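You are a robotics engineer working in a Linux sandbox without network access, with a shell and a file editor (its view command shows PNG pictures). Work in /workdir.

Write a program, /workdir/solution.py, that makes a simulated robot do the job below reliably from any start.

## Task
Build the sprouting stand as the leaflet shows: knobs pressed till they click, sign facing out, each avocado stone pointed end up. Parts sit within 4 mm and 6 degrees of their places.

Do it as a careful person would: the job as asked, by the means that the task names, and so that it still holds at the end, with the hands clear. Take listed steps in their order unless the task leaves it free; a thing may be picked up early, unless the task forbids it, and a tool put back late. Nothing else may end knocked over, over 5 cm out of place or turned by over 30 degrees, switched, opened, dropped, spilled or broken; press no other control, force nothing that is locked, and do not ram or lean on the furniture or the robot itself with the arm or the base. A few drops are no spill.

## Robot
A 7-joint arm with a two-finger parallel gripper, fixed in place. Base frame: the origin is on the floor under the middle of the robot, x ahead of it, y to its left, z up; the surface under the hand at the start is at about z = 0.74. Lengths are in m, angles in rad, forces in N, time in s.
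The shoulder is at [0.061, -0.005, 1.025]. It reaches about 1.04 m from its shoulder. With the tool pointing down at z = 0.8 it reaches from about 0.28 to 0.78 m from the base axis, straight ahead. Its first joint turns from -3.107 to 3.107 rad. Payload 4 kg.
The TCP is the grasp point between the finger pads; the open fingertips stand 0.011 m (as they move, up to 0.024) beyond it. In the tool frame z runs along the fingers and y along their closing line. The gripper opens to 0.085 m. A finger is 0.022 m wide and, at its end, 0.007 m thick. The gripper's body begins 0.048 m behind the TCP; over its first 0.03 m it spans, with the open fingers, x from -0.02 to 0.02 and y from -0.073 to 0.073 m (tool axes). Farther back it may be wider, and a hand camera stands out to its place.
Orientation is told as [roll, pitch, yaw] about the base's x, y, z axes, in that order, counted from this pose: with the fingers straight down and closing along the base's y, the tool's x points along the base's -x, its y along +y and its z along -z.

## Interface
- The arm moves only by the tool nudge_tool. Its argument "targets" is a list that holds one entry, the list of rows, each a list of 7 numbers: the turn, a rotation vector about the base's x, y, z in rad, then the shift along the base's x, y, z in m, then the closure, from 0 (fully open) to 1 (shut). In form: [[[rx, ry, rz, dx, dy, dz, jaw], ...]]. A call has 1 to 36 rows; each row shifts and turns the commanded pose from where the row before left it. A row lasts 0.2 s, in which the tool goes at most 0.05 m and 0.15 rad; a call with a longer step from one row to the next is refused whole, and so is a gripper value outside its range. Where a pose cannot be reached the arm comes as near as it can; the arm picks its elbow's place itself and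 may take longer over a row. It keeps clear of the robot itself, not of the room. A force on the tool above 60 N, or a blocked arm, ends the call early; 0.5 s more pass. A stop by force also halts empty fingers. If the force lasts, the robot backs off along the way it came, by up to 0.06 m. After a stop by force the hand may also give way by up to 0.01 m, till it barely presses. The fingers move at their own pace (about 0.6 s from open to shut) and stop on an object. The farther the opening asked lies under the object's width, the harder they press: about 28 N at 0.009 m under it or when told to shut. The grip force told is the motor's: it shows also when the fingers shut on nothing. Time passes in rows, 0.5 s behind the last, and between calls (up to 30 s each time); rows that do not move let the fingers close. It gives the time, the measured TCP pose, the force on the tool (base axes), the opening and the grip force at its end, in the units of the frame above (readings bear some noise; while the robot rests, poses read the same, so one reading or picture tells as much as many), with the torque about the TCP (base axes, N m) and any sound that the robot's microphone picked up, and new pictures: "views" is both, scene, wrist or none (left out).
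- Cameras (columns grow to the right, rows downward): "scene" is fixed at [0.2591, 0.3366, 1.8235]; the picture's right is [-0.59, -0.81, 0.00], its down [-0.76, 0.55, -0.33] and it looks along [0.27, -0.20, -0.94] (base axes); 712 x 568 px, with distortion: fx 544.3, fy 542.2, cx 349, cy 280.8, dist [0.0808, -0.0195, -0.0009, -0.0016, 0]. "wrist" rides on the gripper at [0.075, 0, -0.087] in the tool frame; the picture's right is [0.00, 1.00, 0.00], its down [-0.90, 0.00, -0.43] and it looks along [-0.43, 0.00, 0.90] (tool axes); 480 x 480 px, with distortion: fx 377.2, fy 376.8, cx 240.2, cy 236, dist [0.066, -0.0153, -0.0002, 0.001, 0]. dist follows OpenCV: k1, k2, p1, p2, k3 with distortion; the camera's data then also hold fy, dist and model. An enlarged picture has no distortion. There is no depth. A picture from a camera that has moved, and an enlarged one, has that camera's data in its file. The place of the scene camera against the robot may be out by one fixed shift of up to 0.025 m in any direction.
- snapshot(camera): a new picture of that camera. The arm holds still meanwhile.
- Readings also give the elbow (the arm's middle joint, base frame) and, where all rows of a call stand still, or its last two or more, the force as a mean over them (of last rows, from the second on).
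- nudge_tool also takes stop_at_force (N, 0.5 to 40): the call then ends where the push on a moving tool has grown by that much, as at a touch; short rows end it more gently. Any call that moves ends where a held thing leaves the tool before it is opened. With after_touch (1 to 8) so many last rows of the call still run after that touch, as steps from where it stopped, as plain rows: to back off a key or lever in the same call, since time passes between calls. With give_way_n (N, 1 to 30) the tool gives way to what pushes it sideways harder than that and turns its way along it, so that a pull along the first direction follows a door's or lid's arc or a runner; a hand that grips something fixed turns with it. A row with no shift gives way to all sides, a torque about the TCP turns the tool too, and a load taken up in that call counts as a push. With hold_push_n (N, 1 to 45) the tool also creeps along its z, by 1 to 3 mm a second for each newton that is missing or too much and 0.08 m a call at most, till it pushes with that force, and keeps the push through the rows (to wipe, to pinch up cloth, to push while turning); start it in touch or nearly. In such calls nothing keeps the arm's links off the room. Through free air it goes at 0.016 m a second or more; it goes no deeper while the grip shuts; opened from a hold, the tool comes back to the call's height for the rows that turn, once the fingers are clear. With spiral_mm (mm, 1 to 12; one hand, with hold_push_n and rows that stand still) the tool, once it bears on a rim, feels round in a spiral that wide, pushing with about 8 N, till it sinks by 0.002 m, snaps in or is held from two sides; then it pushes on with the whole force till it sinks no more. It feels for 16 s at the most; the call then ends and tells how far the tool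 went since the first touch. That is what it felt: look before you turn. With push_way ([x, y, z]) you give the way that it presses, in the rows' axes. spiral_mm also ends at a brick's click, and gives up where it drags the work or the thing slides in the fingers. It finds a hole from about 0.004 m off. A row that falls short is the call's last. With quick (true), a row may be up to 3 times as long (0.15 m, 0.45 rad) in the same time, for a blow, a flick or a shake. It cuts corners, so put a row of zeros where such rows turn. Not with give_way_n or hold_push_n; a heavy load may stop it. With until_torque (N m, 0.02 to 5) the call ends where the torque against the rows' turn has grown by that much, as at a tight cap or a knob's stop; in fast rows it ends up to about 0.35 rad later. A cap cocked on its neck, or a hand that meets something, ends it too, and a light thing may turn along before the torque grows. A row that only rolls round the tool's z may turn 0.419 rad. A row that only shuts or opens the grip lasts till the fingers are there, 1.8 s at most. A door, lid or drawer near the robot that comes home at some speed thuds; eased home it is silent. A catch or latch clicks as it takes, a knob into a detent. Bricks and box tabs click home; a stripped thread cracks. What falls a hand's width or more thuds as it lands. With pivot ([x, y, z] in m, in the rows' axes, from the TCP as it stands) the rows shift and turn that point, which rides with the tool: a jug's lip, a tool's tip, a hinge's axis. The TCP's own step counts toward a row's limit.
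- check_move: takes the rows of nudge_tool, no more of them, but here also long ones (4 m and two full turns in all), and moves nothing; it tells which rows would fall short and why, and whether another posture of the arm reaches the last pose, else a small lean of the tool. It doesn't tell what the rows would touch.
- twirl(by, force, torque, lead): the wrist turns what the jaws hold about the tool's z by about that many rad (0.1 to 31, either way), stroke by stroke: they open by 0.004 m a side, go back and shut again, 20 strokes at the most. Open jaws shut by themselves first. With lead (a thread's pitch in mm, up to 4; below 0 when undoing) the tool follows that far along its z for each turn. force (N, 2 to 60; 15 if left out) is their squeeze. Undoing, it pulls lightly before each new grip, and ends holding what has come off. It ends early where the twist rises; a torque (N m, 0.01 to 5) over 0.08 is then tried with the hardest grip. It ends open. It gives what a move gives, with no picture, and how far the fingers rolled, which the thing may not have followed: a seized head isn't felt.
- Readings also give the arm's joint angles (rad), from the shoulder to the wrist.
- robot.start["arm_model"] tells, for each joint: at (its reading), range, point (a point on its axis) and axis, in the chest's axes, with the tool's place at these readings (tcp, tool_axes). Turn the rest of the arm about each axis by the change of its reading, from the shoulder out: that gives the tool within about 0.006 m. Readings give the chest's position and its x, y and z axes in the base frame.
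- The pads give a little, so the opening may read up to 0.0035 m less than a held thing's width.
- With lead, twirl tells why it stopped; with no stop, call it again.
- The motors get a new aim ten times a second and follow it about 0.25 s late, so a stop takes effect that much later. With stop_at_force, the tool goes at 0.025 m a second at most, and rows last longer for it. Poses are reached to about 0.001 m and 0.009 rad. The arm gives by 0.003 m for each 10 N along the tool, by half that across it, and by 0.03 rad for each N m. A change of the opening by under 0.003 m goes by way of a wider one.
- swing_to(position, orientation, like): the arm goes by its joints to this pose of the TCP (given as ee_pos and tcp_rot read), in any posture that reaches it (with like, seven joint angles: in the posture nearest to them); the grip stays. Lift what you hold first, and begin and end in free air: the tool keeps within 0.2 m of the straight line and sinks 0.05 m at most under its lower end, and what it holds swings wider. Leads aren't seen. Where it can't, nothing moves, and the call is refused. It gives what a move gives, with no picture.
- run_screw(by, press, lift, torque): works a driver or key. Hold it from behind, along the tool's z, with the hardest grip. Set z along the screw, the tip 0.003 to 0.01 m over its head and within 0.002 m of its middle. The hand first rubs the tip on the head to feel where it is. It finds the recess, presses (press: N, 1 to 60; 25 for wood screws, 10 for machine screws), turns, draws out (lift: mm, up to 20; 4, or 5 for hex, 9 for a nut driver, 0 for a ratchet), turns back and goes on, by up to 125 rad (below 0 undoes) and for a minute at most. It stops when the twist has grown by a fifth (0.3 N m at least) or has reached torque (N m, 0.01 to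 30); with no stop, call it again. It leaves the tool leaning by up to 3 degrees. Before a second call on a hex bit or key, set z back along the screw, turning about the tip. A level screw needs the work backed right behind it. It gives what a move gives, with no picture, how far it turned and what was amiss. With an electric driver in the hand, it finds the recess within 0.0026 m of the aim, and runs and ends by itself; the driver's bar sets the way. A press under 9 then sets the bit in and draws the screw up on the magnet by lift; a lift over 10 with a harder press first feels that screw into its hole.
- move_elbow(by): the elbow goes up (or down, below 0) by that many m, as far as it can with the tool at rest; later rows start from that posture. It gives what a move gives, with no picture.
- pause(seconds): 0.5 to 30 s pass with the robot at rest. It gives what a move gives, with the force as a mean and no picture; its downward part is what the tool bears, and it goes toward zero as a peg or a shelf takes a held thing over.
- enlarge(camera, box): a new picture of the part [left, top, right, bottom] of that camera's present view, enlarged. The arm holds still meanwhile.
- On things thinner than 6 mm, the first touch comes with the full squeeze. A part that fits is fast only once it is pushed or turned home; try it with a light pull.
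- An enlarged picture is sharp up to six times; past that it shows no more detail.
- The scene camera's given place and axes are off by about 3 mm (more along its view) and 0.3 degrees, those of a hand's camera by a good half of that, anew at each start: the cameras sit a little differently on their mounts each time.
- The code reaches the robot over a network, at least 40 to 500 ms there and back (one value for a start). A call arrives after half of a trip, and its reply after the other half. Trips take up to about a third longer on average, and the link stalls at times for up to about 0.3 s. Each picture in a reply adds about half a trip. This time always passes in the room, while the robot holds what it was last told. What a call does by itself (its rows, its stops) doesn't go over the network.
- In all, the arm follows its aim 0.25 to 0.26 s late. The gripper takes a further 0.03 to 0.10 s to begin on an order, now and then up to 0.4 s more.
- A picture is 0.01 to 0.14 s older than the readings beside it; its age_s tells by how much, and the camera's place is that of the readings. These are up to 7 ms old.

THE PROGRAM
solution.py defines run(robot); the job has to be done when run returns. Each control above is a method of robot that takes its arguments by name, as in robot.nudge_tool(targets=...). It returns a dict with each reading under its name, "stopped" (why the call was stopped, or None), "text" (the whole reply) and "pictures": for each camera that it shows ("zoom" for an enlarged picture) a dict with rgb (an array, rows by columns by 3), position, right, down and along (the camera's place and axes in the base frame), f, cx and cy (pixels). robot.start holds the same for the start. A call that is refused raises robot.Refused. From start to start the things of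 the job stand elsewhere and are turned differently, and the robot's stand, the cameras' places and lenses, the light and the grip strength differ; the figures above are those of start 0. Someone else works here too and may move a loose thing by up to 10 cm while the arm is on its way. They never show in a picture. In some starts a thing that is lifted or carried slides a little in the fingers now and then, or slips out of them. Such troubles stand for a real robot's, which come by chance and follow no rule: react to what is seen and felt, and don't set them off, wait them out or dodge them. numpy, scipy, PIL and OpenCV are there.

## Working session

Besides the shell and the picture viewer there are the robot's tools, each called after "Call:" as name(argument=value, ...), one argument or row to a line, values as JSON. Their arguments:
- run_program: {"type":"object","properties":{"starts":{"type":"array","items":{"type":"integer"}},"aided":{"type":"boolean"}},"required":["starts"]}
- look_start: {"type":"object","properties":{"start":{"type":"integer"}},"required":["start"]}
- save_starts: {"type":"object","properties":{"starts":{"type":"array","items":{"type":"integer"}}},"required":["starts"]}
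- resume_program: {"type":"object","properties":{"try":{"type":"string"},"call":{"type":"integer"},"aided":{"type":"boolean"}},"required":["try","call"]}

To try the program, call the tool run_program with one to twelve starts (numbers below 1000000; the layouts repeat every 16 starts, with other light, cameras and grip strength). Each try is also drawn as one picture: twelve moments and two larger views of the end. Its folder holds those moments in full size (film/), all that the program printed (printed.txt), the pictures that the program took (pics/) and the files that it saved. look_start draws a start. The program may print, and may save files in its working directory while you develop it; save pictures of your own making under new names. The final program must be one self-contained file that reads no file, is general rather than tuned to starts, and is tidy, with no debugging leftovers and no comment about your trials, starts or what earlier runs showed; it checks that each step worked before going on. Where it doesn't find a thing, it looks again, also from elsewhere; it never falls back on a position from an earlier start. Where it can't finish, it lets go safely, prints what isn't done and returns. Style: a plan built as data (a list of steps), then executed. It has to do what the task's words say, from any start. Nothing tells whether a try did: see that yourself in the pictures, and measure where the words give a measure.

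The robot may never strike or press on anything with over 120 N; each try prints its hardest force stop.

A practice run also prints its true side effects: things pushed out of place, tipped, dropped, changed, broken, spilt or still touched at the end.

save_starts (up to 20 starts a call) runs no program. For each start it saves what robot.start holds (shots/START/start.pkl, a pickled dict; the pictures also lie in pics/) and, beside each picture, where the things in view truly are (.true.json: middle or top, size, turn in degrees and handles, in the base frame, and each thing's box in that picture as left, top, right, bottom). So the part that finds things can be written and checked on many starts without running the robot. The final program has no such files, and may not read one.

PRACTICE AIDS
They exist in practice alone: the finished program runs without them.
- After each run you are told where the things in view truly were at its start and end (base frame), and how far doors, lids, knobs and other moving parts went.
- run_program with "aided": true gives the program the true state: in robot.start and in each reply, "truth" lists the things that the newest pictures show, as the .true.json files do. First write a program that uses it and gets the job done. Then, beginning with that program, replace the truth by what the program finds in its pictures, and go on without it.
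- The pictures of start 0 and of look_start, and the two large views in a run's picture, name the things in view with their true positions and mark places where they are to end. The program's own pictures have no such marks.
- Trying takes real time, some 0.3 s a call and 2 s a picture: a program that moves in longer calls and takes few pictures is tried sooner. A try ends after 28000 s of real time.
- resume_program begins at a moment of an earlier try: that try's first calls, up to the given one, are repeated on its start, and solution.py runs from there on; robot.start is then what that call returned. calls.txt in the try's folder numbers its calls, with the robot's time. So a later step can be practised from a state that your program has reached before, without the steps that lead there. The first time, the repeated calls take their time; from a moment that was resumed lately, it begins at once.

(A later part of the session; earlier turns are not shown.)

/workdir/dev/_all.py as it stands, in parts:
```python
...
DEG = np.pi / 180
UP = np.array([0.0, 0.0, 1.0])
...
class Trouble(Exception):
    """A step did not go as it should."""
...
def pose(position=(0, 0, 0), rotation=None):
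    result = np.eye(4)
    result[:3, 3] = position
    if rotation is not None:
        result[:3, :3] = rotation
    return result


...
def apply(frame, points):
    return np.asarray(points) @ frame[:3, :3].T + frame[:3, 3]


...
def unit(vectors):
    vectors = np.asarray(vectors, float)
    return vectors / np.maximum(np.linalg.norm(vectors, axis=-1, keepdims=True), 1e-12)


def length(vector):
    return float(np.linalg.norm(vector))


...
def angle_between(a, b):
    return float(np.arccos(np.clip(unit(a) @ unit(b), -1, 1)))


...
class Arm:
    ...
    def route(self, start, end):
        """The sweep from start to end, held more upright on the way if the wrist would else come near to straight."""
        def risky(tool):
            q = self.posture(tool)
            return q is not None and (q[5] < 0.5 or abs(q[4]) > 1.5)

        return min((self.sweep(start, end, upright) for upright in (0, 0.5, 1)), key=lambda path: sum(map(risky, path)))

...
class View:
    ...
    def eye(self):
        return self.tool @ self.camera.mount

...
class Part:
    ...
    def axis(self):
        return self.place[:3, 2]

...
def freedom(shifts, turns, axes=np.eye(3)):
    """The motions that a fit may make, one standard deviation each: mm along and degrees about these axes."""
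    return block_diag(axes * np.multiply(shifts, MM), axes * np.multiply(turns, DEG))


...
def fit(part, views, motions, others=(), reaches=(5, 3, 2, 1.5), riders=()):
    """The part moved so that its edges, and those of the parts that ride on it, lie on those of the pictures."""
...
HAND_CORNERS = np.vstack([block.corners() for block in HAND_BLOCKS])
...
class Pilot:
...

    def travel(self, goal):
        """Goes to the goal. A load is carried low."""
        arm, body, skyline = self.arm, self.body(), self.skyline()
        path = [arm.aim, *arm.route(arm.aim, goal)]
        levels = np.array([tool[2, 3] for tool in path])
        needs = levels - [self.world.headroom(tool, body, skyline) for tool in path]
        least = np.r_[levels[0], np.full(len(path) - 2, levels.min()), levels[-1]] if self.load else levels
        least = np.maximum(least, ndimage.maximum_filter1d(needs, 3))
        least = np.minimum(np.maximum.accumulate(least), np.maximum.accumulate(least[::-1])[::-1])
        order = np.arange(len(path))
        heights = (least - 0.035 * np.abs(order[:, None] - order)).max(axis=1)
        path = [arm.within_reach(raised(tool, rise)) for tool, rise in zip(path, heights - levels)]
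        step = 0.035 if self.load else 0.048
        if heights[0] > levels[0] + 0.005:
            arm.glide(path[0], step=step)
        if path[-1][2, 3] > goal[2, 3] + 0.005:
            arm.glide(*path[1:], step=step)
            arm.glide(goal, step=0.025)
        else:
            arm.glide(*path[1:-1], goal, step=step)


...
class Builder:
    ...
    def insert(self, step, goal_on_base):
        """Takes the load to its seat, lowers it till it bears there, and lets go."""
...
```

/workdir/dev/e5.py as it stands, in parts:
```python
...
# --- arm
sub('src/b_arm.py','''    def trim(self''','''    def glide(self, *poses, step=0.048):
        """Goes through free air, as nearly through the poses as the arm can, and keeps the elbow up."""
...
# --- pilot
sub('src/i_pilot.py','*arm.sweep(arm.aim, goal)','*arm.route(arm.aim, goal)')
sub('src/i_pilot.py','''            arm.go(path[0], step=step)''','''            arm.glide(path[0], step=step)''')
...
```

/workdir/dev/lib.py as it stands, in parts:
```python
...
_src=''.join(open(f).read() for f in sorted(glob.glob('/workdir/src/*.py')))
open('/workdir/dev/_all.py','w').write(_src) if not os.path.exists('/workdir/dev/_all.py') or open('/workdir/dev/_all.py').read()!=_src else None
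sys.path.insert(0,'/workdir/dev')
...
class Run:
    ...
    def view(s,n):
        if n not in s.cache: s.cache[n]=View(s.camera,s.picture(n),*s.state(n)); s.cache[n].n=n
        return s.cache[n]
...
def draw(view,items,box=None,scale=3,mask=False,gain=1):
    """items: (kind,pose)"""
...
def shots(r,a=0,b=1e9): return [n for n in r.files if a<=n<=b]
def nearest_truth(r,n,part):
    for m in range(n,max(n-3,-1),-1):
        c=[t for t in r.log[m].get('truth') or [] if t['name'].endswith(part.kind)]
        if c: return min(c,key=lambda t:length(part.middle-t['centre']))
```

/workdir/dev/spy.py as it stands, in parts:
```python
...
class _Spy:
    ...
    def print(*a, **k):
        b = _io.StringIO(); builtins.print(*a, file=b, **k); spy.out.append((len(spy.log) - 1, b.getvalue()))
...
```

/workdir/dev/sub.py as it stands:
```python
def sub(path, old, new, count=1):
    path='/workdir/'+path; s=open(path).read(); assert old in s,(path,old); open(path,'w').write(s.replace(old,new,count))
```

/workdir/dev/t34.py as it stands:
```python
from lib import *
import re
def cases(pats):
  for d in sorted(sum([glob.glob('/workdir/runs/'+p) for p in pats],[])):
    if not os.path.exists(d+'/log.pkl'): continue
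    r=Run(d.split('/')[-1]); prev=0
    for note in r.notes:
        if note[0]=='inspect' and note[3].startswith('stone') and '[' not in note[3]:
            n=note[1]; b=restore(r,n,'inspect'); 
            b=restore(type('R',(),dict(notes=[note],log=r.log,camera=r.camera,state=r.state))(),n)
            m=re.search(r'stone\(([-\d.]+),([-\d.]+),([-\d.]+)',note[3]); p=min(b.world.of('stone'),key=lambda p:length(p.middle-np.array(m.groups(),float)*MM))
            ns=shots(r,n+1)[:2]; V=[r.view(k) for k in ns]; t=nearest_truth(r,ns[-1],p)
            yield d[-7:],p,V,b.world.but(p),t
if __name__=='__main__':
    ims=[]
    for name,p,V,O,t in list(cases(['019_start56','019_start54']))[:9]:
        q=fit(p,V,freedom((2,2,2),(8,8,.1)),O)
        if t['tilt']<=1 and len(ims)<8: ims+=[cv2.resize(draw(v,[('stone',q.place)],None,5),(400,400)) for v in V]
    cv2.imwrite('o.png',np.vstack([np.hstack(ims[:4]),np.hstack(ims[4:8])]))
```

Call:
resume_program(
  try="019_start56",
  call=540,
  aided=true,
)

```text
start 56: the program ran to its end; ended at 1202 s after 68 calls; force stops 0; side effects: none; picture: runs/020_start56/film.png
truly, at the start (base frame, m): slotted oak base middle [0.56, 0.287, 0.755], turned -91.0 degrees; end board middle [0.472, 0.62, 0.79], turned 13.0 degrees; end board middle [0.521, 0.631, 0.79], turned 13.0 degrees; chalk sign middle [0.421, 0.608, 0.774], turned -77.0 degrees; holed deck middle [0.714, 0.239, 0.752], turned -98.0 degrees; clear beaker middle [0.533, 0.053, 0.786], turned -179.0 degrees; sprouting collar middle [0.461, 0.0, 0.75], turned 108.0 degrees; avocado stone middle [0.484, 0.486, 0.767], turned -94.0 degrees; clear beaker middle [0.632, 0.024, 0.786], turned 115.0 degrees; sprouting collar middle [0.658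, -0.062, 0.75], turned 28.0 degrees; avocado stone middle [0.55, 0.481, 0.767], turned -94.0 degrees; clear beaker middle [0.459, 0.109, 0.786], turned 0.0 degrees; sprouting collar middle [0.76, -0.079, 0.75], turned 32.0 degrees; avocado stone middle [0.632, 0.59, 0.763], turned -49.0 degrees; wooden knob middle [0.447, 0.281, 0.75], turned -70.0 degrees; wooden knob middle [0.47, 0.164, 0.75], turned -163.0 degrees
truly, at the end (base frame, m): slotted oak base middle [0.56, 0.287, 0.755], turned -91.0 degrees; end board middle [0.57, 0.407, 0.797], turned 89.0 degrees; chalk sign middle [0.519, 0.287, 0.781], turned -91.0 degrees; holed deck middle [0.568, 0.287, 0.826], turned 89.0 degrees; clear beaker middle [0.568, 0.215, 0.816], turned 56.0 degrees; sprouting collar middle [0.567, 0.215, 0.864], turned -119.0 degrees; avocado stone middle [0.567, 0.287, 0.881], turned 70.0 degrees; clear beaker middle [0.568, 0.287, 0.816], turned -171.0 degrees; sprouting collar middle [0.567, 0.288, 0.864], turned 88.0 degrees; avocado stone middle [0.567, 0.216, 0.881], turned -153.0 degrees; clear beaker middle [0.57, 0.359, 0.816], turned -136.0 degrees; sprouting collar middle [0.57, 0.359, 0.864], turned 134.0 degrees; avocado stone middle [0.57, 0.359, 0.881], turned -124.0 degrees; wooden knob middle [0.57, 0.407, 0.841], turned 139.0 degrees; wooden knob middle [0.566, 0.167, 0.841], turned 122.0 degrees; thumb nut middle [0.46, -0.07, 0.748], turned -90.0 degrees
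 call
    return self._answer()
           ~~~~~~~~~~~~^^
Refused: the box must be [left, top, right, bottom]
```

```bash
cd /workdir; ls runs | tail -2; d=runs/$(ls runs | tail -1); ls $d $d/pics | head -30; head -c 1500 $d/out.txt; cat $(ls $d/pics/*.json | grep -v true | sed -n '3,4p')
```

```text
019_start56
020_start56
runs/020_start56:
calls.txt
film
film.png
log.pkl
out.txt
pics
printed.txt
solution.py

runs/020_start56/pics:
590_wrist.json
590_wrist.png
593_wrist.json
593_wrist.png
594_zoom.json
594_zoom.png
600_wrist.json
600_wrist.png
601_zoom.json
601_zoom.png
604_wrist.json
604_wrist.png
605_zoom.json
605_zoom.png
611_wrist.json
611_wrist.png
612_zoom.json
612_zoom.png
615_wrist.json
[68] Traceback (most recent call last):
  File "solution.py", line 1917, in run
    try: _inner(spy)
         ~~~~~~^^^^^
  File "solution.py", line 1885, in run
    body(b)
    ~~~~^^^
  File "solution.py", line 1876, in body
    e.look_around(st,6,(55,65),0.22)
    ~~~~~~~~~~~~~^^^^^^^^^^^^^^^^^^^
  File "solution.py", line 1361, in look_around
    views.append(self.snap())
                 ~~~~~~~~~^^
  File "solution.py", line 1874, in both
    v=snap(); e.close_up(st,v); return v
              ~~~~~~~~~~^^^^^^
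  File "solution.py", line 1322, in close_up
    picture = self.robot.enlarge(camera="wrist", box=box.round().astype(int).tolist())["pictures"]["zoom"]
              ~~~~~~~~~~~~~~~~~~^^^^^^^^^^^^^^^^^^^^^^^^^^^^^^^^^^^^^^^^^^^^^^^^^^^^^^
  File "solution.py", line 1905, in f
    try: r = getattr(s.r, name)(**kw)
             ~~~~~~~~~~~~~~~~~~^^^^^^
    return self._answer()
           ~~~~~~~~~~~~^^
Refused: the box must be [left, top, right, bottom]

{"position": [0.524, 0.1837, 1.0072], "right": [-0.9661, 0.2579, 0.0018], "down": [0.1167, 0.4308, 0.8949], "along": [0.23, 0.8649, -0.4463], "f": 1991.0, "cx": 238.4, "cy": 547.6, "age_s": 0.049}{"position": [0.4091, 0.4481, 1.007], "right": [0.5037, 0.8639, -0.0003], "down": [0.3873, -0.2254, 0.8941], "along": [0.7722, -0.4504, -0.4481], "f": 377.2, "cx": 240.2, "cy": 236.0, "fy": 376.8, "dist": [0.066, -0.0153, -0.0002, 0.001, 0], "model": "radial", "age_s": 0.041}
```

```bash
cd /workdir && python dev/calls.py 020_start56 50 68 | cut -c1-200; python - <<'E'
import pickle
L=pickle.load(open('/workdir/runs/020_start56/log.pkl','rb'))['log']
print([e['kw'] for e in L if e['call']=='enlarge']); print(L[-3]['text'][:600]); print(L[-3]['joint angles'] if 'joint angles' in L[-3] else L[-3].keys())
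E
ls runs/020_start56/pics/*.png | wc -l
```

```text
50 snaps
51 enlar
52 nudge13 t1177 [345.6 175.7 969.9] F[ 0.  -0.1  0.8] w84.9  
53 nudge13 t1180 [350.3 247.8 970.2] F[ 0.6 -0.2 -0.7] w84.9  
54 nudge13 t1183 [525.7 140.4 970.8] F[-1.1  0.   0.1] w84.9  
55 snaps
56 enlar
57 nudge5 t1185 [533.  228.3 985.2] F[-0.4  0.3 -1. ] w84.9  
58 snaps
59 enlar
60 nudge15 t1189 [288.9 316.3 979.4] F[ 0.8  0.  -0.2] w84.9  
61 nudge15 t1193 [301.  188.9 973.6] F[ 1.1  0.  -0.3] w84.9  
62 nudge14 t1196 [503.9 347.4 968.9] F[-0.1 -0.7  0.5] w84.9  
63 snaps
64 enlar
65 nudge17 t1201 [410.1 185.8 968.7] F[0.7 0.5 0.3] w84.9  
66 nudge16 t1202 [411.3 187.8 969.8] F[ 0.6  0.  -0.5] w84.9  
67 snaps
68 enlar REFUSED the box must be [left, top, right, bottom]
     > Traceback (most recent call last):
  File "solution.py", line 1917, in run
    try: _inner(spy)
         ~~~~~~^^^^^
  File "solution.py", line 1885, 
[{'camera': 'wrist', 'box': [195, 132, 286, 223]}, {'camera': 'wrist', 'box': [197, 133, 290, 225]}, {'camera': 'wrist', 'box': [196, 128, 286, 218]}, {'camera': 'wrist', 'box': [194, 133, 286, 226]}, {'camera': 'wrist', 'box': [195, 131, 289, 225]}, {'camera': 'wrist', 'box': [203, 144, 275, 216]}, {'camera': 'wrist', 'box': [191, 131, 284, 223]}, {'camera': 'wrist', 'box': [195, 133, 286, 224]}, {'camera': 'wrist', 'box': [194, 129, 290, 225]}, {'camera': 'wrist', 'box': [191, 130, 287, 226]}, {'camera': 'wrist', 'box': [192, 135, 287, 229]}, {'camera': 'wrist', 'box': [190, 130, 286, 226]}, {'camera': 'wrist', 'box': [193, 130, 285, 222]}, {'camera': 'wrist', 'box': [192, 134, 288, 230]}, {'camera': 'wrist', 'box': [0, 0, 480, 0]}]
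clock: 1201.5
ee_pos: [0.4113, 0.1878, 0.9698]
tcp_rot: [-0.002, -0.829, -2.575]
wrist_force: [0.6, 0.0, -0.5]
ft_torque: [-0.03, 0.01, 0.01]
grip_width: 0.0849
grasp_force: 0.0
joint angles: [0.518, 0.902, 0.007, 1.012, 0.037, 2.054, 0.058]
elbow: [0.351, 0.1586, 1.2878]
out of reach, approached as far as the arm can: row 1 (row 1: joint 6 at its end (1 is at the shoulder); short by 0.003 m and 0.087 rad)
joints allow a turn about the tool's z of: [3.316, -2.967]
chest position: [0.0, -0.0001, 1.0246]
chest axes: [[1.0, 0.0, 0.0], [0.0, 1.0, 0.0], [0.0, 0.0, 1.0]]
[0.518, 0.902, 0.007, 1.012, 0.037, 2.054, 0.058]
30
```

```bash
cd /workdir && cat > /tmp/e8.py <<'E'
import sys; sys.path.insert(0,'/workdir/dev')
from sub import sub
sub('src/b_arm.py','''        """The sweep from start to end, held more upright on the way if the wrist would else come near to straight."""''',
'''        """The sweep from start to end, held more upright on the way if the wrist would else be too straight or bent."""''')
sub('src/b_arm.py','(q[5] < 0.5 or abs(q[4]) > 1.5)','(not 0.5 < q[5] < 1.99 or abs(q[4]) > 1.5)')
sub('src/i_pilot.py','''    def travel(self, goal):
        """Goes to the goal. A load is carried low."""
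''','''    def travel(self, goal):
        for _ in range(3):
            self.head_for(goal)
            if np.abs(apply(self.arm.tool, HAND_CORNERS) - apply(goal, HAND_CORNERS)).max() < 0.025:
                return
        raise Trouble("the arm did not get there")

    def head_for(self, goal):
        """Goes toward the goal as far as the arm follows. A load is carried low."""
''')
E
python /tmp/e8.py; cd dev; export OMP_NUM_THREADS=1 OPENBLAS_NUM_THREADS=1; ls ../runs/020_start56/pics/*.png | head -3; cat > t35.py <<'E'
from lib import *
import _all,itertools
r=Run('020_start56'); F=sorted(glob.glob(r.d+'/pics/*.png'))[-len(r.files):]; r.files=dict(zip(r.files,F)); sets=[]
N=[x for x in r.notes if x[0]=='zoomset']
for i,note in enumerate(N):
    st=note[2]; r.camera.mount,r.camera.grey=st['mount'],st['grey']; P=[Part(k,p.copy()) for k,p,_ in st['parts']]; p=[q for q in P if q.kind=='stone'][i]; O=[q for q in P if q is not p]
    ns=shots(r,note[1]+1,N[i+1][1] if i<2 else 65); W=[r.view(n) for n in ns[::2]]; Z=[r.view(n) for n in ns[1::2]]; p=fit(p,W,freedom((3,3,3),(8,8,.1)),O); sets.append((p,O,W,Z,nearest_truth(r,ns[0],p)))
def tv(p): return p.axis[:2]/DEG
if __name__=='__main__':
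    ims=[]
    for p,O,W,Z,t in sets:
        print(t['tilt'],'all wide',tv(p))
        m=freedom((2,2,2),(8,8,.1)); z=fit(p,Z,m,O,(8,6,4,3)); print(' all zoom',tv(z))
        pairs=[(i,j) for i,j in itertools.combinations(range(len(W)),2) if abs(unit(W[i].eye[:2,2])@unit(W[j].eye[:2,2]))<.6]
        print(' wide pairs',*[tv(fit(p,[W[i],W[j]],m,O)) for i,j in pairs]); print(' zoom pairs',*[tv(fit(p,[Z[i],Z[j]],m,O,(8,6,4,3))) for i,j in pairs])
        ims+=[draw(v,[('stone',z.place)],(0,0,480,480),1,gain=1.3) for v in Z[:2]]
    cv2.imwrite('o.png',np.vstack([np.hstack(ims[:3]),np.hstack(ims[3:6])]))
E
rm -f o.png; timeout 300 python t35.py
```

```text
../runs/020_start56/pics/590_wrist.png
../runs/020_start56/pics/593_wrist.png
../runs/020_start56/pics/594_zoom.png
0 all wide [-0.19 -2.25]
 all zoom [ 0.81 -1.31]
 wide pairs [-1.33 -2.12] [ 1.16 -1.24] [-1.01 -2.52] [-1.41 -2.51] [0.33 0.22] [-1.42 -2.65] [-1.35 -2.28]
 zoom pairs [-1.06 -3.11] [ 0.87 -0.9 ] [ 0.59 -1.38] [-1.26 -2.58] [-0.34 -0.76] [ 1.74 -0.92] [-0.22 -1.83]
2 all wide [0.46 1.09]
 all zoom [0.69 0.34]
 wide pairs [0.03 1.04] [0.56 1.69] [-1.15 -0.08] [0.01 0.56] [1.4  0.81] [0.75 1.99] [-1.08  3.11] [-0.27  0.32]
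 zoom pairs [1.58 0.59] [1.13 1.58] [1.01 0.67] [-1.06 -0.69] [ 1.97 -1.08] [0.83 1.34] [0.47 2.31] [-0.3  -0.89]
5 all wide [0.13 3.92]
 all zoom [0.47 2.23]
 wide pairs [-0.11  4.61]
 zoom pairs [0.47 2.23]
```

View /workdir/dev/o.png

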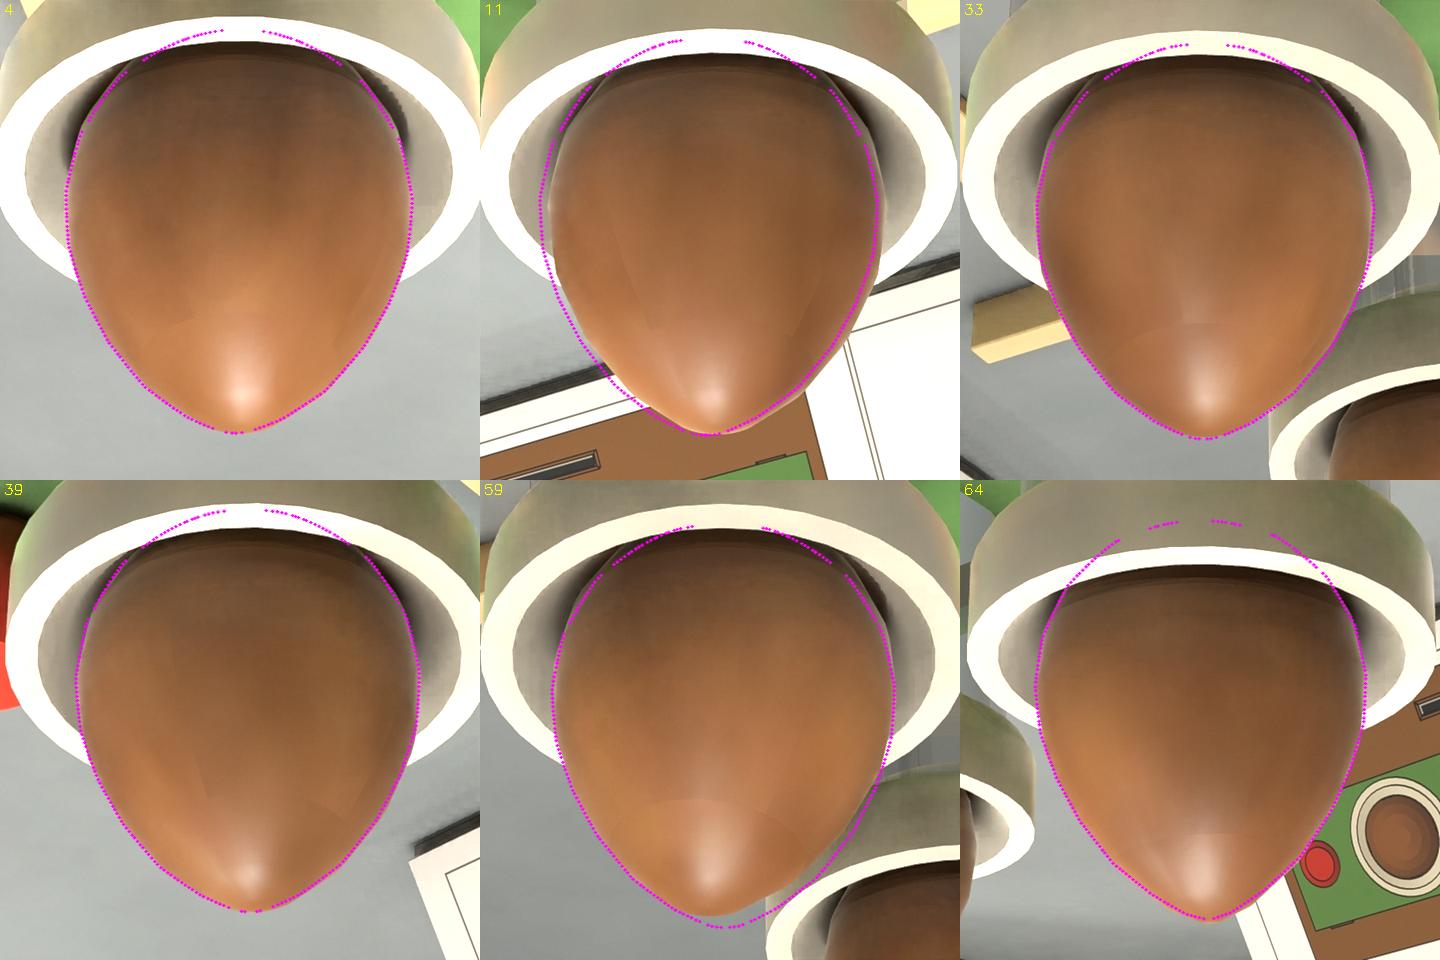

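```bash
cd /workdir/dev; export OMP_NUM_THREADS=1 OPENBLAS_NUM_THREADS=1; cat > t36.py <<'E'
from t35 import *
def plane(p,v,O,reaches):
    s=unit(p.middle-v.eye[:3,3]); side=unit(np.cross(s,p.axis)); axes=np.c_[side,np.cross(s,side),s]
    q=fit(p,[v],freedom((2,2,2),(4,0,10),axes),O,reaches); return unit(np.cross(s,q.axis)),q
def axis(ns):
    a=np.linalg.svd(np.array(ns))[2][-1]; return (a*np.sign(a[2]))[:2]/DEG
if __name__=='__main__':
  for p,O,W,Z,t in sets:
    p=Part('stone',pose(p.middle-[0,0,.023]))
    pairs=[(i,j) for i,j in itertools.combinations(range(len(W)),2) if abs(unit(W[i].eye[:2,2])@unit(W[j].eye[:2,2]))<.6]
    w=[plane(p,v,O,(5,3,2,1.5)) for v in W]; z=[plane(q,v,O,(8,6,4,3,2)) for (_,q),v in zip(w,Z)]
    print(t['tilt'])
    for name,n in (('wide',w),('zoom',z)):
        n=[x[0] for x in n]; print(' ',name,'all',axis(n),'pairs',*[axis([n[i],n[j]]) for i,j in pairs])
E
timeout 300 python t36.py; cat > t37.py <<'E'
from t36 import *
from t34 import cases
E0=[];E1=[]
for name,p,V,O,t in cases(['014*','015*','017*','019*']):
    if len(V)<2 or not t: continue
    q=fit(p,V,freedom((2,2,2),(8,8,.1)),O); a=length(axis([plane(q,v,O,(4,3,2,1.5))[0] for v in V])); o=angle_between(q.axis,UP)/DEG
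    E0.append(o-t['tilt']); E1.append(a-t['tilt']); print(f"{t['tilt']}:{o:.1f}/{a:.1f}",end='  ')
print(); print(np.mean(E0),np.std(E0),np.mean(E1),np.std(E1))
E
timeout 400 python t37.py
```

```text
0
  wide all [-0.2   0.01] pairs [-0.49 -0.13] [-0.54 -0.31] [-0.26  0.76] [-0.27 -0.26] [-0.08  0.06] [-0.33 -0.37] [0.17 0.5 ]
  zoom all [-0.1  -0.46] pairs [-0.11 -0.49] [-0.06 -0.29] [-0.14 -0.59] [-0.08 -0.51] [-0.07 -0.49] [ 0.03 -0.32] [-0.14 -0.6 ]
2
  wide all [0.24 1.57] pairs [-0.02  1.4 ] [0.42 2.18] [0.1  1.62] [0.19 1.19] [0.73 1.63] [0.59 1.89] [0.01 1.62] [0.44 1.63]
  zoom all [0.52 1.46] pairs [0.52 1.62] [0.31 1.24] [0.53 1.64] [0.79 1.36] [0.08 1.63] [0.52 0.88] [0.46 1.64] [0.95 1.65]
5
  wide all [-0.39  4.65] pairs [-0.39  4.65]
  zoom all [-0.12  3.5 ] pairs [-0.12  3.5 ]
0:2.2/0.7  0:2.5/0.5  1:0.6/0.2  2:1.7/3.7  3:3.8/5.1  2:3.8/4.4  4:4.0/5.0  3:4.3/4.8  4:3.6/4.1  1:3.6/1.9  1:2.2/1.3  2:2.5/1.6  3:2.6/3.2  1:2.1/1.3  7:1.3/2.2  0:1.8/1.4  2:1.6/1.9  1:0.2/1.7  1:3.0/2.5  1:1.5/0.7  0:1.4/1.7  0:3.7/1.7  2:3.0/2.8  1:1.0/1.4  2:1.1/1.5  1:1.2/1.2  2:4.7/1.4  4:1.6/3.9  4:6.1/4.5  4:0.5/3.1  0:3.0/2.6  4:4.5/4.1  1:2.6/0.4  1:2.7/3.1  0:2.4/0.7  0:0.9/1.1  1:1.5/2.7  2:4.0/5.7  2:1.3/3.7  7:8.0/11.1  4:4.1/3.8  10:10.3/11.0  0:1.2/2.1  5:4.9/7.3  15:13.7/16.1  3:1.0/1.9  7:5.6/6.7  5:6.4/5.2  5:10.9/9.7  2:1.8/1.8  0:1.3/0.4  1:1.2/1.1  1:3.2/3.5  1:2.7/0.1  3:4.2/3.9  3:4.1/3.0  5:6.8/6.9  2:3.3/3.0  
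0.7171884379794204 1.7319620336711639 0.774068644170095 1.42662201667194
```

```bash
cd /workdir && ls . src dev && wc -l src/*.py && cat src/a_base.py src/b_arm.py src/c_shapes.py
```

```text
.:
__pycache__
dev
pics
runs
shots
solution.py
src
src_015
start0
tools_dump.py

dev:
_all.py
_resume.py
a.py
b.py
body_zoom.py
cal0.py
calls.py
crop.py
drop.py
dropall.py
dropsmall.py
e1.py
e10.py
e2.py
e3.py
e4.py
e5.py
e6.py
e7.py
e8.py
e9.py
held.py
lib.py
mk.sh
mkresume.py
mont.py
moves.py
o.png
o_37.png
o_39.png
o_40.png
o_42.png
q1.py
q10.py
q2.py
q3.py
q4.py
q5.py
q6.py
q7.py
q8.py
q9.py
rep.py
spy.py
sub.py
t1.py
t10.py
t11.py
t12.py
t13.py
t14.py
t15.py
t16.py
t17.py
t17b.py
t17c.py
t18.py
t19.py
t2.py
t20.py
t21.py
t22.py
t23.py
t24.py
t25.py
t26.py
t27.py
t28.py
t29.py
t3.py
t30.py
t31.py
t32.py
t33.py
t34.py
t35.py
t36.py
t37.py
t4.py
t5.py
t6.py
t7.py
t8.py
t9.py
trace.py
x0.py

src:
a_base.py
b_arm.py
c_shapes.py
d_view.py
e_fit.py
f_find.py
g_world.py
h_grasp.py
i_pilot.py
j_eyes.py
k_build.py
  105 src/a_base.py
  169 src/b_arm.py
  154 src/c_shapes.py
  135 src/d_view.py
  165 src/e_fit.py
  154 src/f_find.py
  158 src/g_world.py
  186 src/h_grasp.py
   47 src/i_pilot.py
  283 src/j_eyes.py
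  262 src/k_build.py
 1818 total
"""Builds the sprouting stand of the leaflet: end boards, sign, deck, knobs, beakers, collars, stones.

Poses are 4 x 4 matrices in the robot's base frame, lengths in m. A part's own frame has its origin in
the middle of its underside and z pointing up as the part sits in the finished stand.
"""
from dataclasses import dataclass, field
from functools import cached_property, lru_cache, reduce
from itertools import product

import cv2
import numpy as np
from scipy import ndimage
from scipy.linalg import block_diag
from scipy.spatial import KDTree
from scipy.spatial.transform import Rotation

MM = 0.001
DEG = np.pi / 180
UP = np.array([0.0, 0.0, 1.0])
FINGERS_DOWN = np.diag([-1.0, 1.0, -1.0])


class Trouble(Exception):
    """A step did not go as it should."""


class Dropped(Trouble):
    """The held part has left the fingers."""


# ---------------------------------------------------------------- poses

def turn(vector):
    return cv2.Rodrigues(np.asarray(vector, float))[0]


def turn_of(matrix):
    return Rotation.from_matrix(matrix[:3, :3]).as_rotvec()


def about_z(angle):
    return turn([0, 0, angle])


def about_y(angle):
    return turn([0, angle, 0])


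def pose(position=(0, 0, 0), rotation=None):
    result = np.eye(4)
    result[:3, 3] = position
    if rotation is not None:
        result[:3, :3] = rotation
    return result


def inverse(frame):
    return pose(-frame[:3, :3].T @ frame[:3, 3], frame[:3, :3].T)


def apply(frame, points):
    return np.asarray(points) @ frame[:3, :3].T + frame[:3, 3]


def shifted(frame, shift):
    return pose(frame[:3, 3] + shift, frame[:3, :3])


def raised(frame, height):
    return shifted(frame, UP * height)


def unit(vectors):
    vectors = np.asarray(vectors, float)
    return vectors / np.maximum(np.linalg.norm(vectors, axis=-1, keepdims=True), 1e-12)


def length(vector):
    return float(np.linalg.norm(vector))


def wrap(angle):
    return (angle + np.pi) % (2 * np.pi) - np.pi


def heading(frame):
    return np.arctan2(frame[1, 0], frame[0, 0])


def angle_between(a, b):
    return float(np.arccos(np.clip(unit(a) @ unit(b), -1, 1)))


def aligning(a, b):
    """The smallest rotation that takes direction a to direction b."""
    axis = np.cross(a, b)
    if length(axis) < 1e-9:
        return np.eye(3) if np.dot(a, b) > 0 else turn(np.pi * unit(np.cross(a, [0.6, 0.8, 0.1])))
    return turn(unit(axis) * angle_between(a, b))


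def tool_axes(yaw, lean=0.0):
    """Fingers down, leaning about their closing line (above 0: camera on the upper side)."""
    return about_z(yaw) @ about_y(lean) @ FINGERS_DOWN


# ---------------------------------------------------------------- arm

FULL_OPENING = 0.0852
PAD_HALF_WIDTH = 0.011
OUT_OF_REACH = "out of reach"


def fingertip(opening):
    """How far the fingertips stand beyond the TCP at this opening."""
    return 0.011 + 0.93 * (np.sqrt(0.0572 ** 2 - (opening / 2 - 0.005) ** 2) - 0.0431)


class Arm:
    """Motion, readings and the elbow-up kinematics that the planning relies on."""

    def __init__(self, robot):
        self.robot = robot
        model = robot.start["arm_model"]
        joints = np.array(model["point"])
        self.shoulder = joints[1] + robot.start["chest position"]
        self.upper_arm = length(joints[3] - joints[1])
        self.forearm = length(joints[5] - joints[3])
        self.hand_length = length(np.array(model["tcp"]) - joints[5])
        self.jaw = 0.0
        self.holding = None
        self.clicks = 0
        self.read(robot.start)
        self.aim = self.tool.copy()

    def read(self, reply):
        self.reply = reply
        self.tool = pose(reply["ee_pos"], Rotation.from_euler("xyz", reply["tcp_rot"]).as_matrix() @ FINGERS_DOWN)
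        self.opening = reply["grip_width"]
        self.clicks += any(sound in str(reply.get("heard")) for sound in ("snap", "click"))
        return reply

    def wrist(self, tool):
        return tool[:3, 3] - self.hand_length * tool[:3, 2]

    def posture(self, tool):
        """Joint angles for this pose with the elbow straight up, or None out of reach."""
        reach = self.wrist(tool) - self.shoulder
        a, b, d = self.upper_arm, self.forearm, length(reach)
        bend = (d * d - a * a - b * b) / (2 * a * b)
        if abs(bend) >= 1:
            return None
        q1, q4 = np.arctan2(reach[1], reach[0]), np.arccos(bend)
        q2 = np.arccos(reach[2] / d) - np.arctan2(b * np.sin(q4), a + b * np.cos(q4))
        m = (about_z(q1) @ about_y(q2 + q4)).T @ tool[:3, :3] @ about_z(np.pi)
        return np.array([q1, q2, 0.0, q4, -np.arctan2(m[1, 2], m[0, 2]),
                         np.arccos(np.clip(m[2, 2], -1, 1)), -np.arctan2(m[2, 1], -m[2, 0])])

    def strain(self, tool):
        """0 for an easy pose, growing toward the joints' ends and the straight wrist, infinite beyond."""
        q = self.posture(tool)
        if q is None:
            return np.inf
        room = np.array([(q[3] - 0.25) / 0.3, (2.47 - q[3]) / 0.25, (q[5] - 0.2) / 0.4, (1.99 - q[5]) / 0.2,
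                         (1.9 - abs(q[4])) / 0.8, (2.85 - abs(q[6])) / 0.8])
        return np.inf if room.min() < 0 else float(np.sum(np.clip(1 - room, 0, 1) ** 2))

    def within_reach(self, tool):
        """This pose, drawn toward the robot if the arm is too short for it."""
        reach = self.wrist(tool) - self.shoulder
        most = np.sqrt(max((self.upper_arm + self.forearm - 0.005) ** 2 - reach[2] ** 2, 0))
        return shifted(tool, -unit(reach * [1, 1, 0]) * max(length(reach[:2]) - most, 0))

    def rows_through(self, poses, step):
        rows, last = [], self.aim
        for goal in poses:
            shift, spin = goal[:3, 3] - last[:3, 3], turn_of(goal[:3, :3] @ last[:3, :3].T)
            count = max(1, int(np.ceil(max(length(shift) / step, length(spin) / min(0.14, 4 * step)))))
            rows += [[*(spin / count).tolist(), *(shift / count).tolist(), self.jaw]] * count
            last = goal
        return rows

    def rest_rows(self, count):
        return [[0.0] * 6 + [self.jaw]] * count

    def send(self, rows, **options):
        """One call; returns why it ended early, or None."""
        reply = self.read(self.robot.nudge_tool(targets=[rows], **options))
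        stopped = reply["stopped"] or (OUT_OF_REACH if OUT_OF_REACH in reply["text"] else None)
        if stopped:
            self.aim = self.tool.copy()
        if self.holding and self.opening < self.holding:
            self.holding = None
            raise Dropped("the part left the fingers")
        return stopped

    def move(self, *poses, step=0.04, rest=0, **options):
        """Straight moves through the poses; returns why they ended early, or None."""
        rows = self.rows_through(poses, step) + self.rest_rows(rest)
        self.aim = poses[-1].copy()
        for first in range(0, len(rows), 36):
            stopped = self.send(rows[first:first + 36], **options)
            if stopped:
                return stopped
        return None

    def go(self, *poses, **options):
        stopped = self.move(*poses, **options)
        if stopped:
            raise Trouble(f"a move ended early ({stopped})")

    def glide(self, *poses, step=0.048):
        """Goes through free air, as nearly through the poses as the arm can, and keeps the elbow up."""
        for stretch in np.array_split(poses, 1 + len(poses) // 16):
            stopped = self.move(*stretch, step=step, rest=2)
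            if stopped not in (None, OUT_OF_REACH):
                raise Trouble(f"a move ended early ({stopped})")
            q = self.posture(self.tool)
            if q is not None:
                elbow = self.shoulder + about_z(q[0]) @ about_y(q[1]) @ UP * self.upper_arm
                if length(elbow - self.reply["elbow"]) > 0.1:
                    self.read(self.robot.move_elbow(by=0.3))

    def trim(self, goal, tolerance=0.5 * MM):
        """Works off the landing error that the readings show."""
        for _ in range(4):
            miss, twist = goal[:3, 3] - self.tool[:3, 3], turn_of(goal[:3, :3] @ self.tool[:3, :3].T)
            if length(miss * [1, 1, 0.5]) < tolerance and length(twist) < 0.007:
                break
            self.send([[*(twist * (length(twist) > 0.007)).tolist(), *(0.8 * miss).tolist(), self.jaw]]
                      + self.rest_rows(2))
        self.aim = goal.copy()

    def set_opening(self, opening, rest=1):
        self.jaw = float(np.clip(1 - opening / FULL_OPENING, 0, 1))
        return self.send(self.rest_rows(1 + rest))

    def swing(self, goal):
        angles = Rotation.from_matrix(goal[:3, :3] @ FINGERS_DOWN).as_euler("xyz")
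        self.read(self.robot.swing_to(position=goal[:3, 3].tolist(), orientation=angles.tolist(),
                                      like=self.posture(goal).tolist()))
        self.aim = self.tool.copy()

    def route(self, start, end):
        """The sweep from start to end, held more upright on the way if the wrist would else be too straight or bent."""
        def risky(tool):
            q = self.posture(tool)
            return q is not None and (not 0.5 < q[5] < 1.99 or abs(q[4]) > 1.5)

        return min((self.sweep(start, end, upright) for upright in (0, 0.5, 1)), key=lambda path: sum(map(risky, path)))

    def sweep(self, start, end, upright=0.0):
        """Poses from start to end: the wrist goes round the shoulder, and the last joint stays in its range."""
        ends = [self.wrist(tool) - self.shoulder for tool in (start, end)]
        radii = [np.hypot(w[0], w[1]) for w in ends]
        bearings = [np.arctan2(w[1], w[0]) for w in ends]
        leans = [turn_of(aligning(-UP, tool[:3, 2])) for tool in (start, end)]
        yaws = [b + wrap(heading(turn(-lean) @ tool[:3, :3]) - b)
                for b, lean, tool in zip(bearings, leans, (start, end))]
        leans = [about_z(-yaw) @ lean for yaw, lean in zip(yaws, leans)]
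        count = 1 + int(max(length(end[:3, 3] - start[:3, 3]) / 0.035, abs(yaws[1] - yaws[0]) / 0.12,
                            length(leans[1] - leans[0]) / 0.1))
        poses = []
        for share in np.arange(1, count + 1) / count:
            def mix(pair):
                return pair[0] + share * (pair[1] - pair[0])
            lean = mix(leans) * (1 - upright * min(1, 4 * share, 4 - 4 * share))
            axes = about_z(mix(yaws)) @ turn(lean) @ np.diag([1.0, -1.0, -1.0])
            wrist = self.shoulder + [mix(radii) * np.cos(mix(bearings)), mix(radii) * np.sin(mix(bearings)), 0]
            position = wrist + self.hand_length * axes[:, 2]
            position[2] = mix([start[2, 3], end[2, 3]])
            poses.append(pose(position, axes))
        return poses



# ---------------------------------------------------------------- shapes

class Block:
    """A box, given in mm by its middle (x, y), its size (x, y) and the heights of its underside and top."""

    def __init__(self, at, size, heights):
        self.middle = np.array([*at, np.mean(heights)]) * MM
        self.half = np.array([*size, heights[1] - heights[0]]) * MM / 2

    def distance(self, points):
        return (np.abs(points - self.middle) - self.half).max(axis=-1)

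    def corners(self):
        return self.middle + self.half * np.array(list(product((-1, 1), repeat=3)))

    def edges(self, eye, spacing):
        points, tangents = [], []
        for axis, along in enumerate(np.eye(3)):
            count = int(round(2 * self.half[axis] / spacing))
            steps = np.outer((np.arange(count) + 0.5) / max(count, 1), along) * 2 * self.half[axis]
            for corner in self.corners():
                if corner[axis] < self.middle[axis]:
                    points.append(corner + steps)
                    tangents.append(np.tile(along, (count, 1)))
        return np.vstack(points), np.vstack(tangents)


class Lathe:
    """A convex turned body, given in mm by its (radius, height) outline from the bottom up."""

    def __init__(self, outline, at=(0, 0), creases=None):
        self.outline = np.array(outline, float) * MM
        self.at = np.array([*at, 0.0]) * MM
        self.creases = self.outline if creases is None else self.outline[list(creases)]
        sides = np.diff(self.outline, axis=0)
        self.normals = np.vstack([[0, -1], unit(sides[:, ::-1] * [1, -1]), [0, 1]])
        self.offsets = np.sum(self.normals * np.vstack([self.outline[:1], self.outline]), axis=1)
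        self.arc = np.r_[0, np.cumsum(np.linalg.norm(sides, axis=1))]

    def distance(self, points):
        radius, height = np.hypot(points[..., 0] - self.at[0], points[..., 1] - self.at[1]), points[..., 2]
        return reduce(np.maximum, (radius * r + height * z - offset for (r, z), offset in zip(self.normals, self.offsets)))

    def corners(self):
        return np.vstack([self.ring(r, z, np.arange(12) * np.pi / 6) for r, z in self.outline])

    def ring(self, radius, height, angles):
        return self.at + np.stack([radius * np.cos(angles), radius * np.sin(angles), height + 0 * angles], axis=-1)

    def edges(self, eye, spacing):
        """The creases, and the silhouette as it is seen from the eye."""
        points, tangents = [], []
        for radius, height in self.creases:
            angles = np.linspace(0, 2 * np.pi, max(6, int(2 * np.pi * radius / spacing)), endpoint=False)
            points.append(self.ring(radius, height, angles))
            tangents.append(np.stack([-np.sin(angles), np.cos(angles), 0 * angles], axis=-1))
        eye = eye - self.at
        arc = np.arange(0.05 * MM, self.arc[-1], 0.1 * MM)
        radius, height = (np.interp(arc, self.arc, values) for values in self.outline.T)
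        slope = np.unwrap(np.arctan2(self.normals[1:-1, 1], self.normals[1:-1, 0]))
        slope = np.interp(arc, (self.arc[1:] + self.arc[:-1]) / 2, slope)
        facing = (radius - np.tan(slope) * (eye[2] - height)) / max(np.hypot(eye[0], eye[1]), 1e-6)
        on = np.abs(facing) < 1
        for side in (-1, 1) if on.sum() > 2 else ():
            angles = np.arctan2(eye[1], eye[0]) + side * np.arccos(facing[on])
            curve = self.ring(radius[on], height[on], angles)
            normal = np.stack([np.cos(angles), np.sin(angles), np.tan(slope[on])], axis=-1)
            sight = unit(curve - self.at - eye)
            way = np.r_[0, np.cumsum(np.linalg.norm(np.cross(np.diff(curve, axis=0), sight[1:]), axis=1))]
            picks = np.unique(np.searchsorted(way, np.arange(min(spacing, way[-1]) / 2, way[-1], spacing)))
            points.append(curve[picks])
            tangents.append(unit(np.cross(normal[picks], sight[picks])))
        return np.vstack(points or [np.zeros((0, 3))]), np.vstack(tangents or [np.zeros((0, 3))])


class Shape:
    """Bodies less hollows."""

    def __init__(self, bodies, hollows=(), clear=False):
        self.bodies, self.hollows, self.clear = bodies, hollows, clear
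        self.hull = np.vstack([body.corners() for body in bodies])
        low, high = self.hull.min(axis=0), self.hull.max(axis=0)
        self.middle, self.size = (low + high) / 2, high - low
        self.radius = np.linalg.norm(self.hull - self.middle, axis=1).max()
        self.round = all(isinstance(body, Lathe) for body in bodies)
        step = min(np.prod(self.size) ** (1 / 3) / 14, 3 * MM)
        axes = [np.linspace(a + 0.2 * MM, b - 0.2 * MM, max(3, int((b - a) / step))) for a, b in zip(low, high)]
        grid = np.stack(np.meshgrid(*axes), axis=-1).reshape(-1, 3)
        depth = self.distance(grid)
        order = np.random.default_rng(0).permutation(len(grid))
        self.inside = grid[order][depth[order] < -min(2.5 * MM, self.size.min() / 5)][:60]
        self.skin = grid[order][(depth[order] < 0) & (depth[order] > -0.7 * step)][:900]

    def distance(self, points):
        result = reduce(np.minimum, (body.distance(points) for body in self.bodies))
        return reduce(np.maximum, (0.02 * MM - hollow.distance(points) for hollow in self.hollows), result)

    def hides(self, points, eye):
        """Which of the points have this shape on their line of sight (all in the shape's own frame)."""
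        sight = unit(eye - points) + 1e-9
        ends = (self.middle + np.array([[[-0.5]], [[0.5]]]) * self.size - points) / sight
        enter, leave = np.maximum(ends.min(axis=0).max(axis=1), 0), ends.max(axis=0).min(axis=1)
        hidden = (leave > enter) & (not self.clear)
        steps = enter[hidden, None] + (leave - enter)[hidden, None] * np.linspace(0.14, 0.98, 12) ** 2
        rays = points[hidden, None] + sight[hidden, None] * steps[..., None]
        hidden[hidden] = (self.distance(rays) < -0.04 * MM).any(axis=1)
        return hidden

    def edges(self, eye, spacing):
        """Points and tangents of the edges that the eye sees (all in the shape's own frame)."""
        pieces = [solid.edges(eye, spacing) for solid in (*self.bodies, *self.hollows)]
        points, tangents = (np.vstack(arrays) for arrays in zip(*pieces))
        seen = ~self.hides(points, eye) & (self.distance(points) < 0.1 * MM)
        return points[seen], tangents[seen]


SHAPES = {
    "base": Shape([Block((0, 0), (284, 112), (0, 30))],
                  [Block((x, 8), (14, 60), (12, 30)) for x in (-120, 120)] + [Block((0, -41.4), (85, 8), (12, 30))]),
    "board": Shape([Block((0, 0), (9.8, 55.8), (0, 70)), Lathe([(3.9, 70), (3.9, 87.3), (2.6, 90)], creases=[0, 2])]),
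    "sign": Shape([Block((0, 0), (80, 4), (0, 58))]),
    "deck": Shape([Block((0, 0), (272, 58), (0, 8))],
                  [Lathe([(4.8, 0), (4.8, 8)], (x, 0)) for x in (-120, 120)]
                  + [Lathe([(23.1, 0), (23.1, 8)], (x, 0)) for x in (-72, 0, 72)]),
    "knob": Shape([Lathe([(8.9, 0), (10.85, 3), (10.85, 15), (8, 20.4)], creases=[0, 3])],
                  [Lathe([(5.8, 0), (4.5, 3)], creases=[0])]),
    "beaker": Shape([Lathe([(20.5, 0), (21.8, 3), (21.8, 92)], creases=[1, 2]),
                     Lathe([(19.55, 91.9), (19.55, 92)], creases=[1])], clear=True),
    "collar": Shape([Lathe([(18.8, 0), (18.8, 8.2)]), Lathe([(26.4, 8.2), (27, 20)])],
                    [Lathe([(12.45, 0), (12.45, 8)], creases=[0]), Lathe([(12.45, 8), (23.4, 20)])]),
    "stone": Shape([Lathe([(5, 0), (8.6, 1.2), (12.9, 4), (16.2, 8), (18.3, 13), (19, 18), (18.5, 23), (16.9, 28),
                           (14.5, 33), (11.1, 38), (7, 42), (3.3, 44.8), (0.8, 46)], creases=[])]),
    "rack": Shape([Block((0, 0), (143, 110), (0, 17))],
                  [Block((x, 0), (14, 60), (5, 17)) for x in (1.7, 51.7)] + [Block((-50.1, 0), (8, 85), (5, 17))]),
}


HAND_BLOCKS = [Block((0, 0), (40, 90), (-92, -48)), Block((0, 0), (76, 76), (-200, -92)),
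               Block((0, 0), (90, 90), (-350, -200)), Block((80, 0), (34, 34), (-117, -80)),
               Block((55, 0), (47, 90), (-170, -131)), Block((-46, 0), (22, 34), (-120, -75))]


def finger_blocks(opening):
    """The fingers as boxes in the tool frame, the two pads first."""
    half, tip = opening / 2 / MM, fingertip(opening) / MM
    sizes = [(half + 3.5, (22, 7), (tip - 38, tip)), (half + 10.3, (16, 6.5), (tip - 38, tip - 5)),
             (half + 12, (28, 24), (tip - 46, tip - 36)), (half + 16, (28, 32), (tip - 55, tip - 43))]
    for share in (0.17, 0.5, 0.83):
        height = tip - 48 - share * (27 + tip)
        sizes += [(half + 26 + share * (36 - half), (28, 16), (height - 8, height + 8)),
                  (half + 10 + share * (5 - half), (38, 14), (height - 11, height + 4))]
    return [Block((0, side * y), size, heights) for y, size, heights in sizes for side in (-1, 1)]
```

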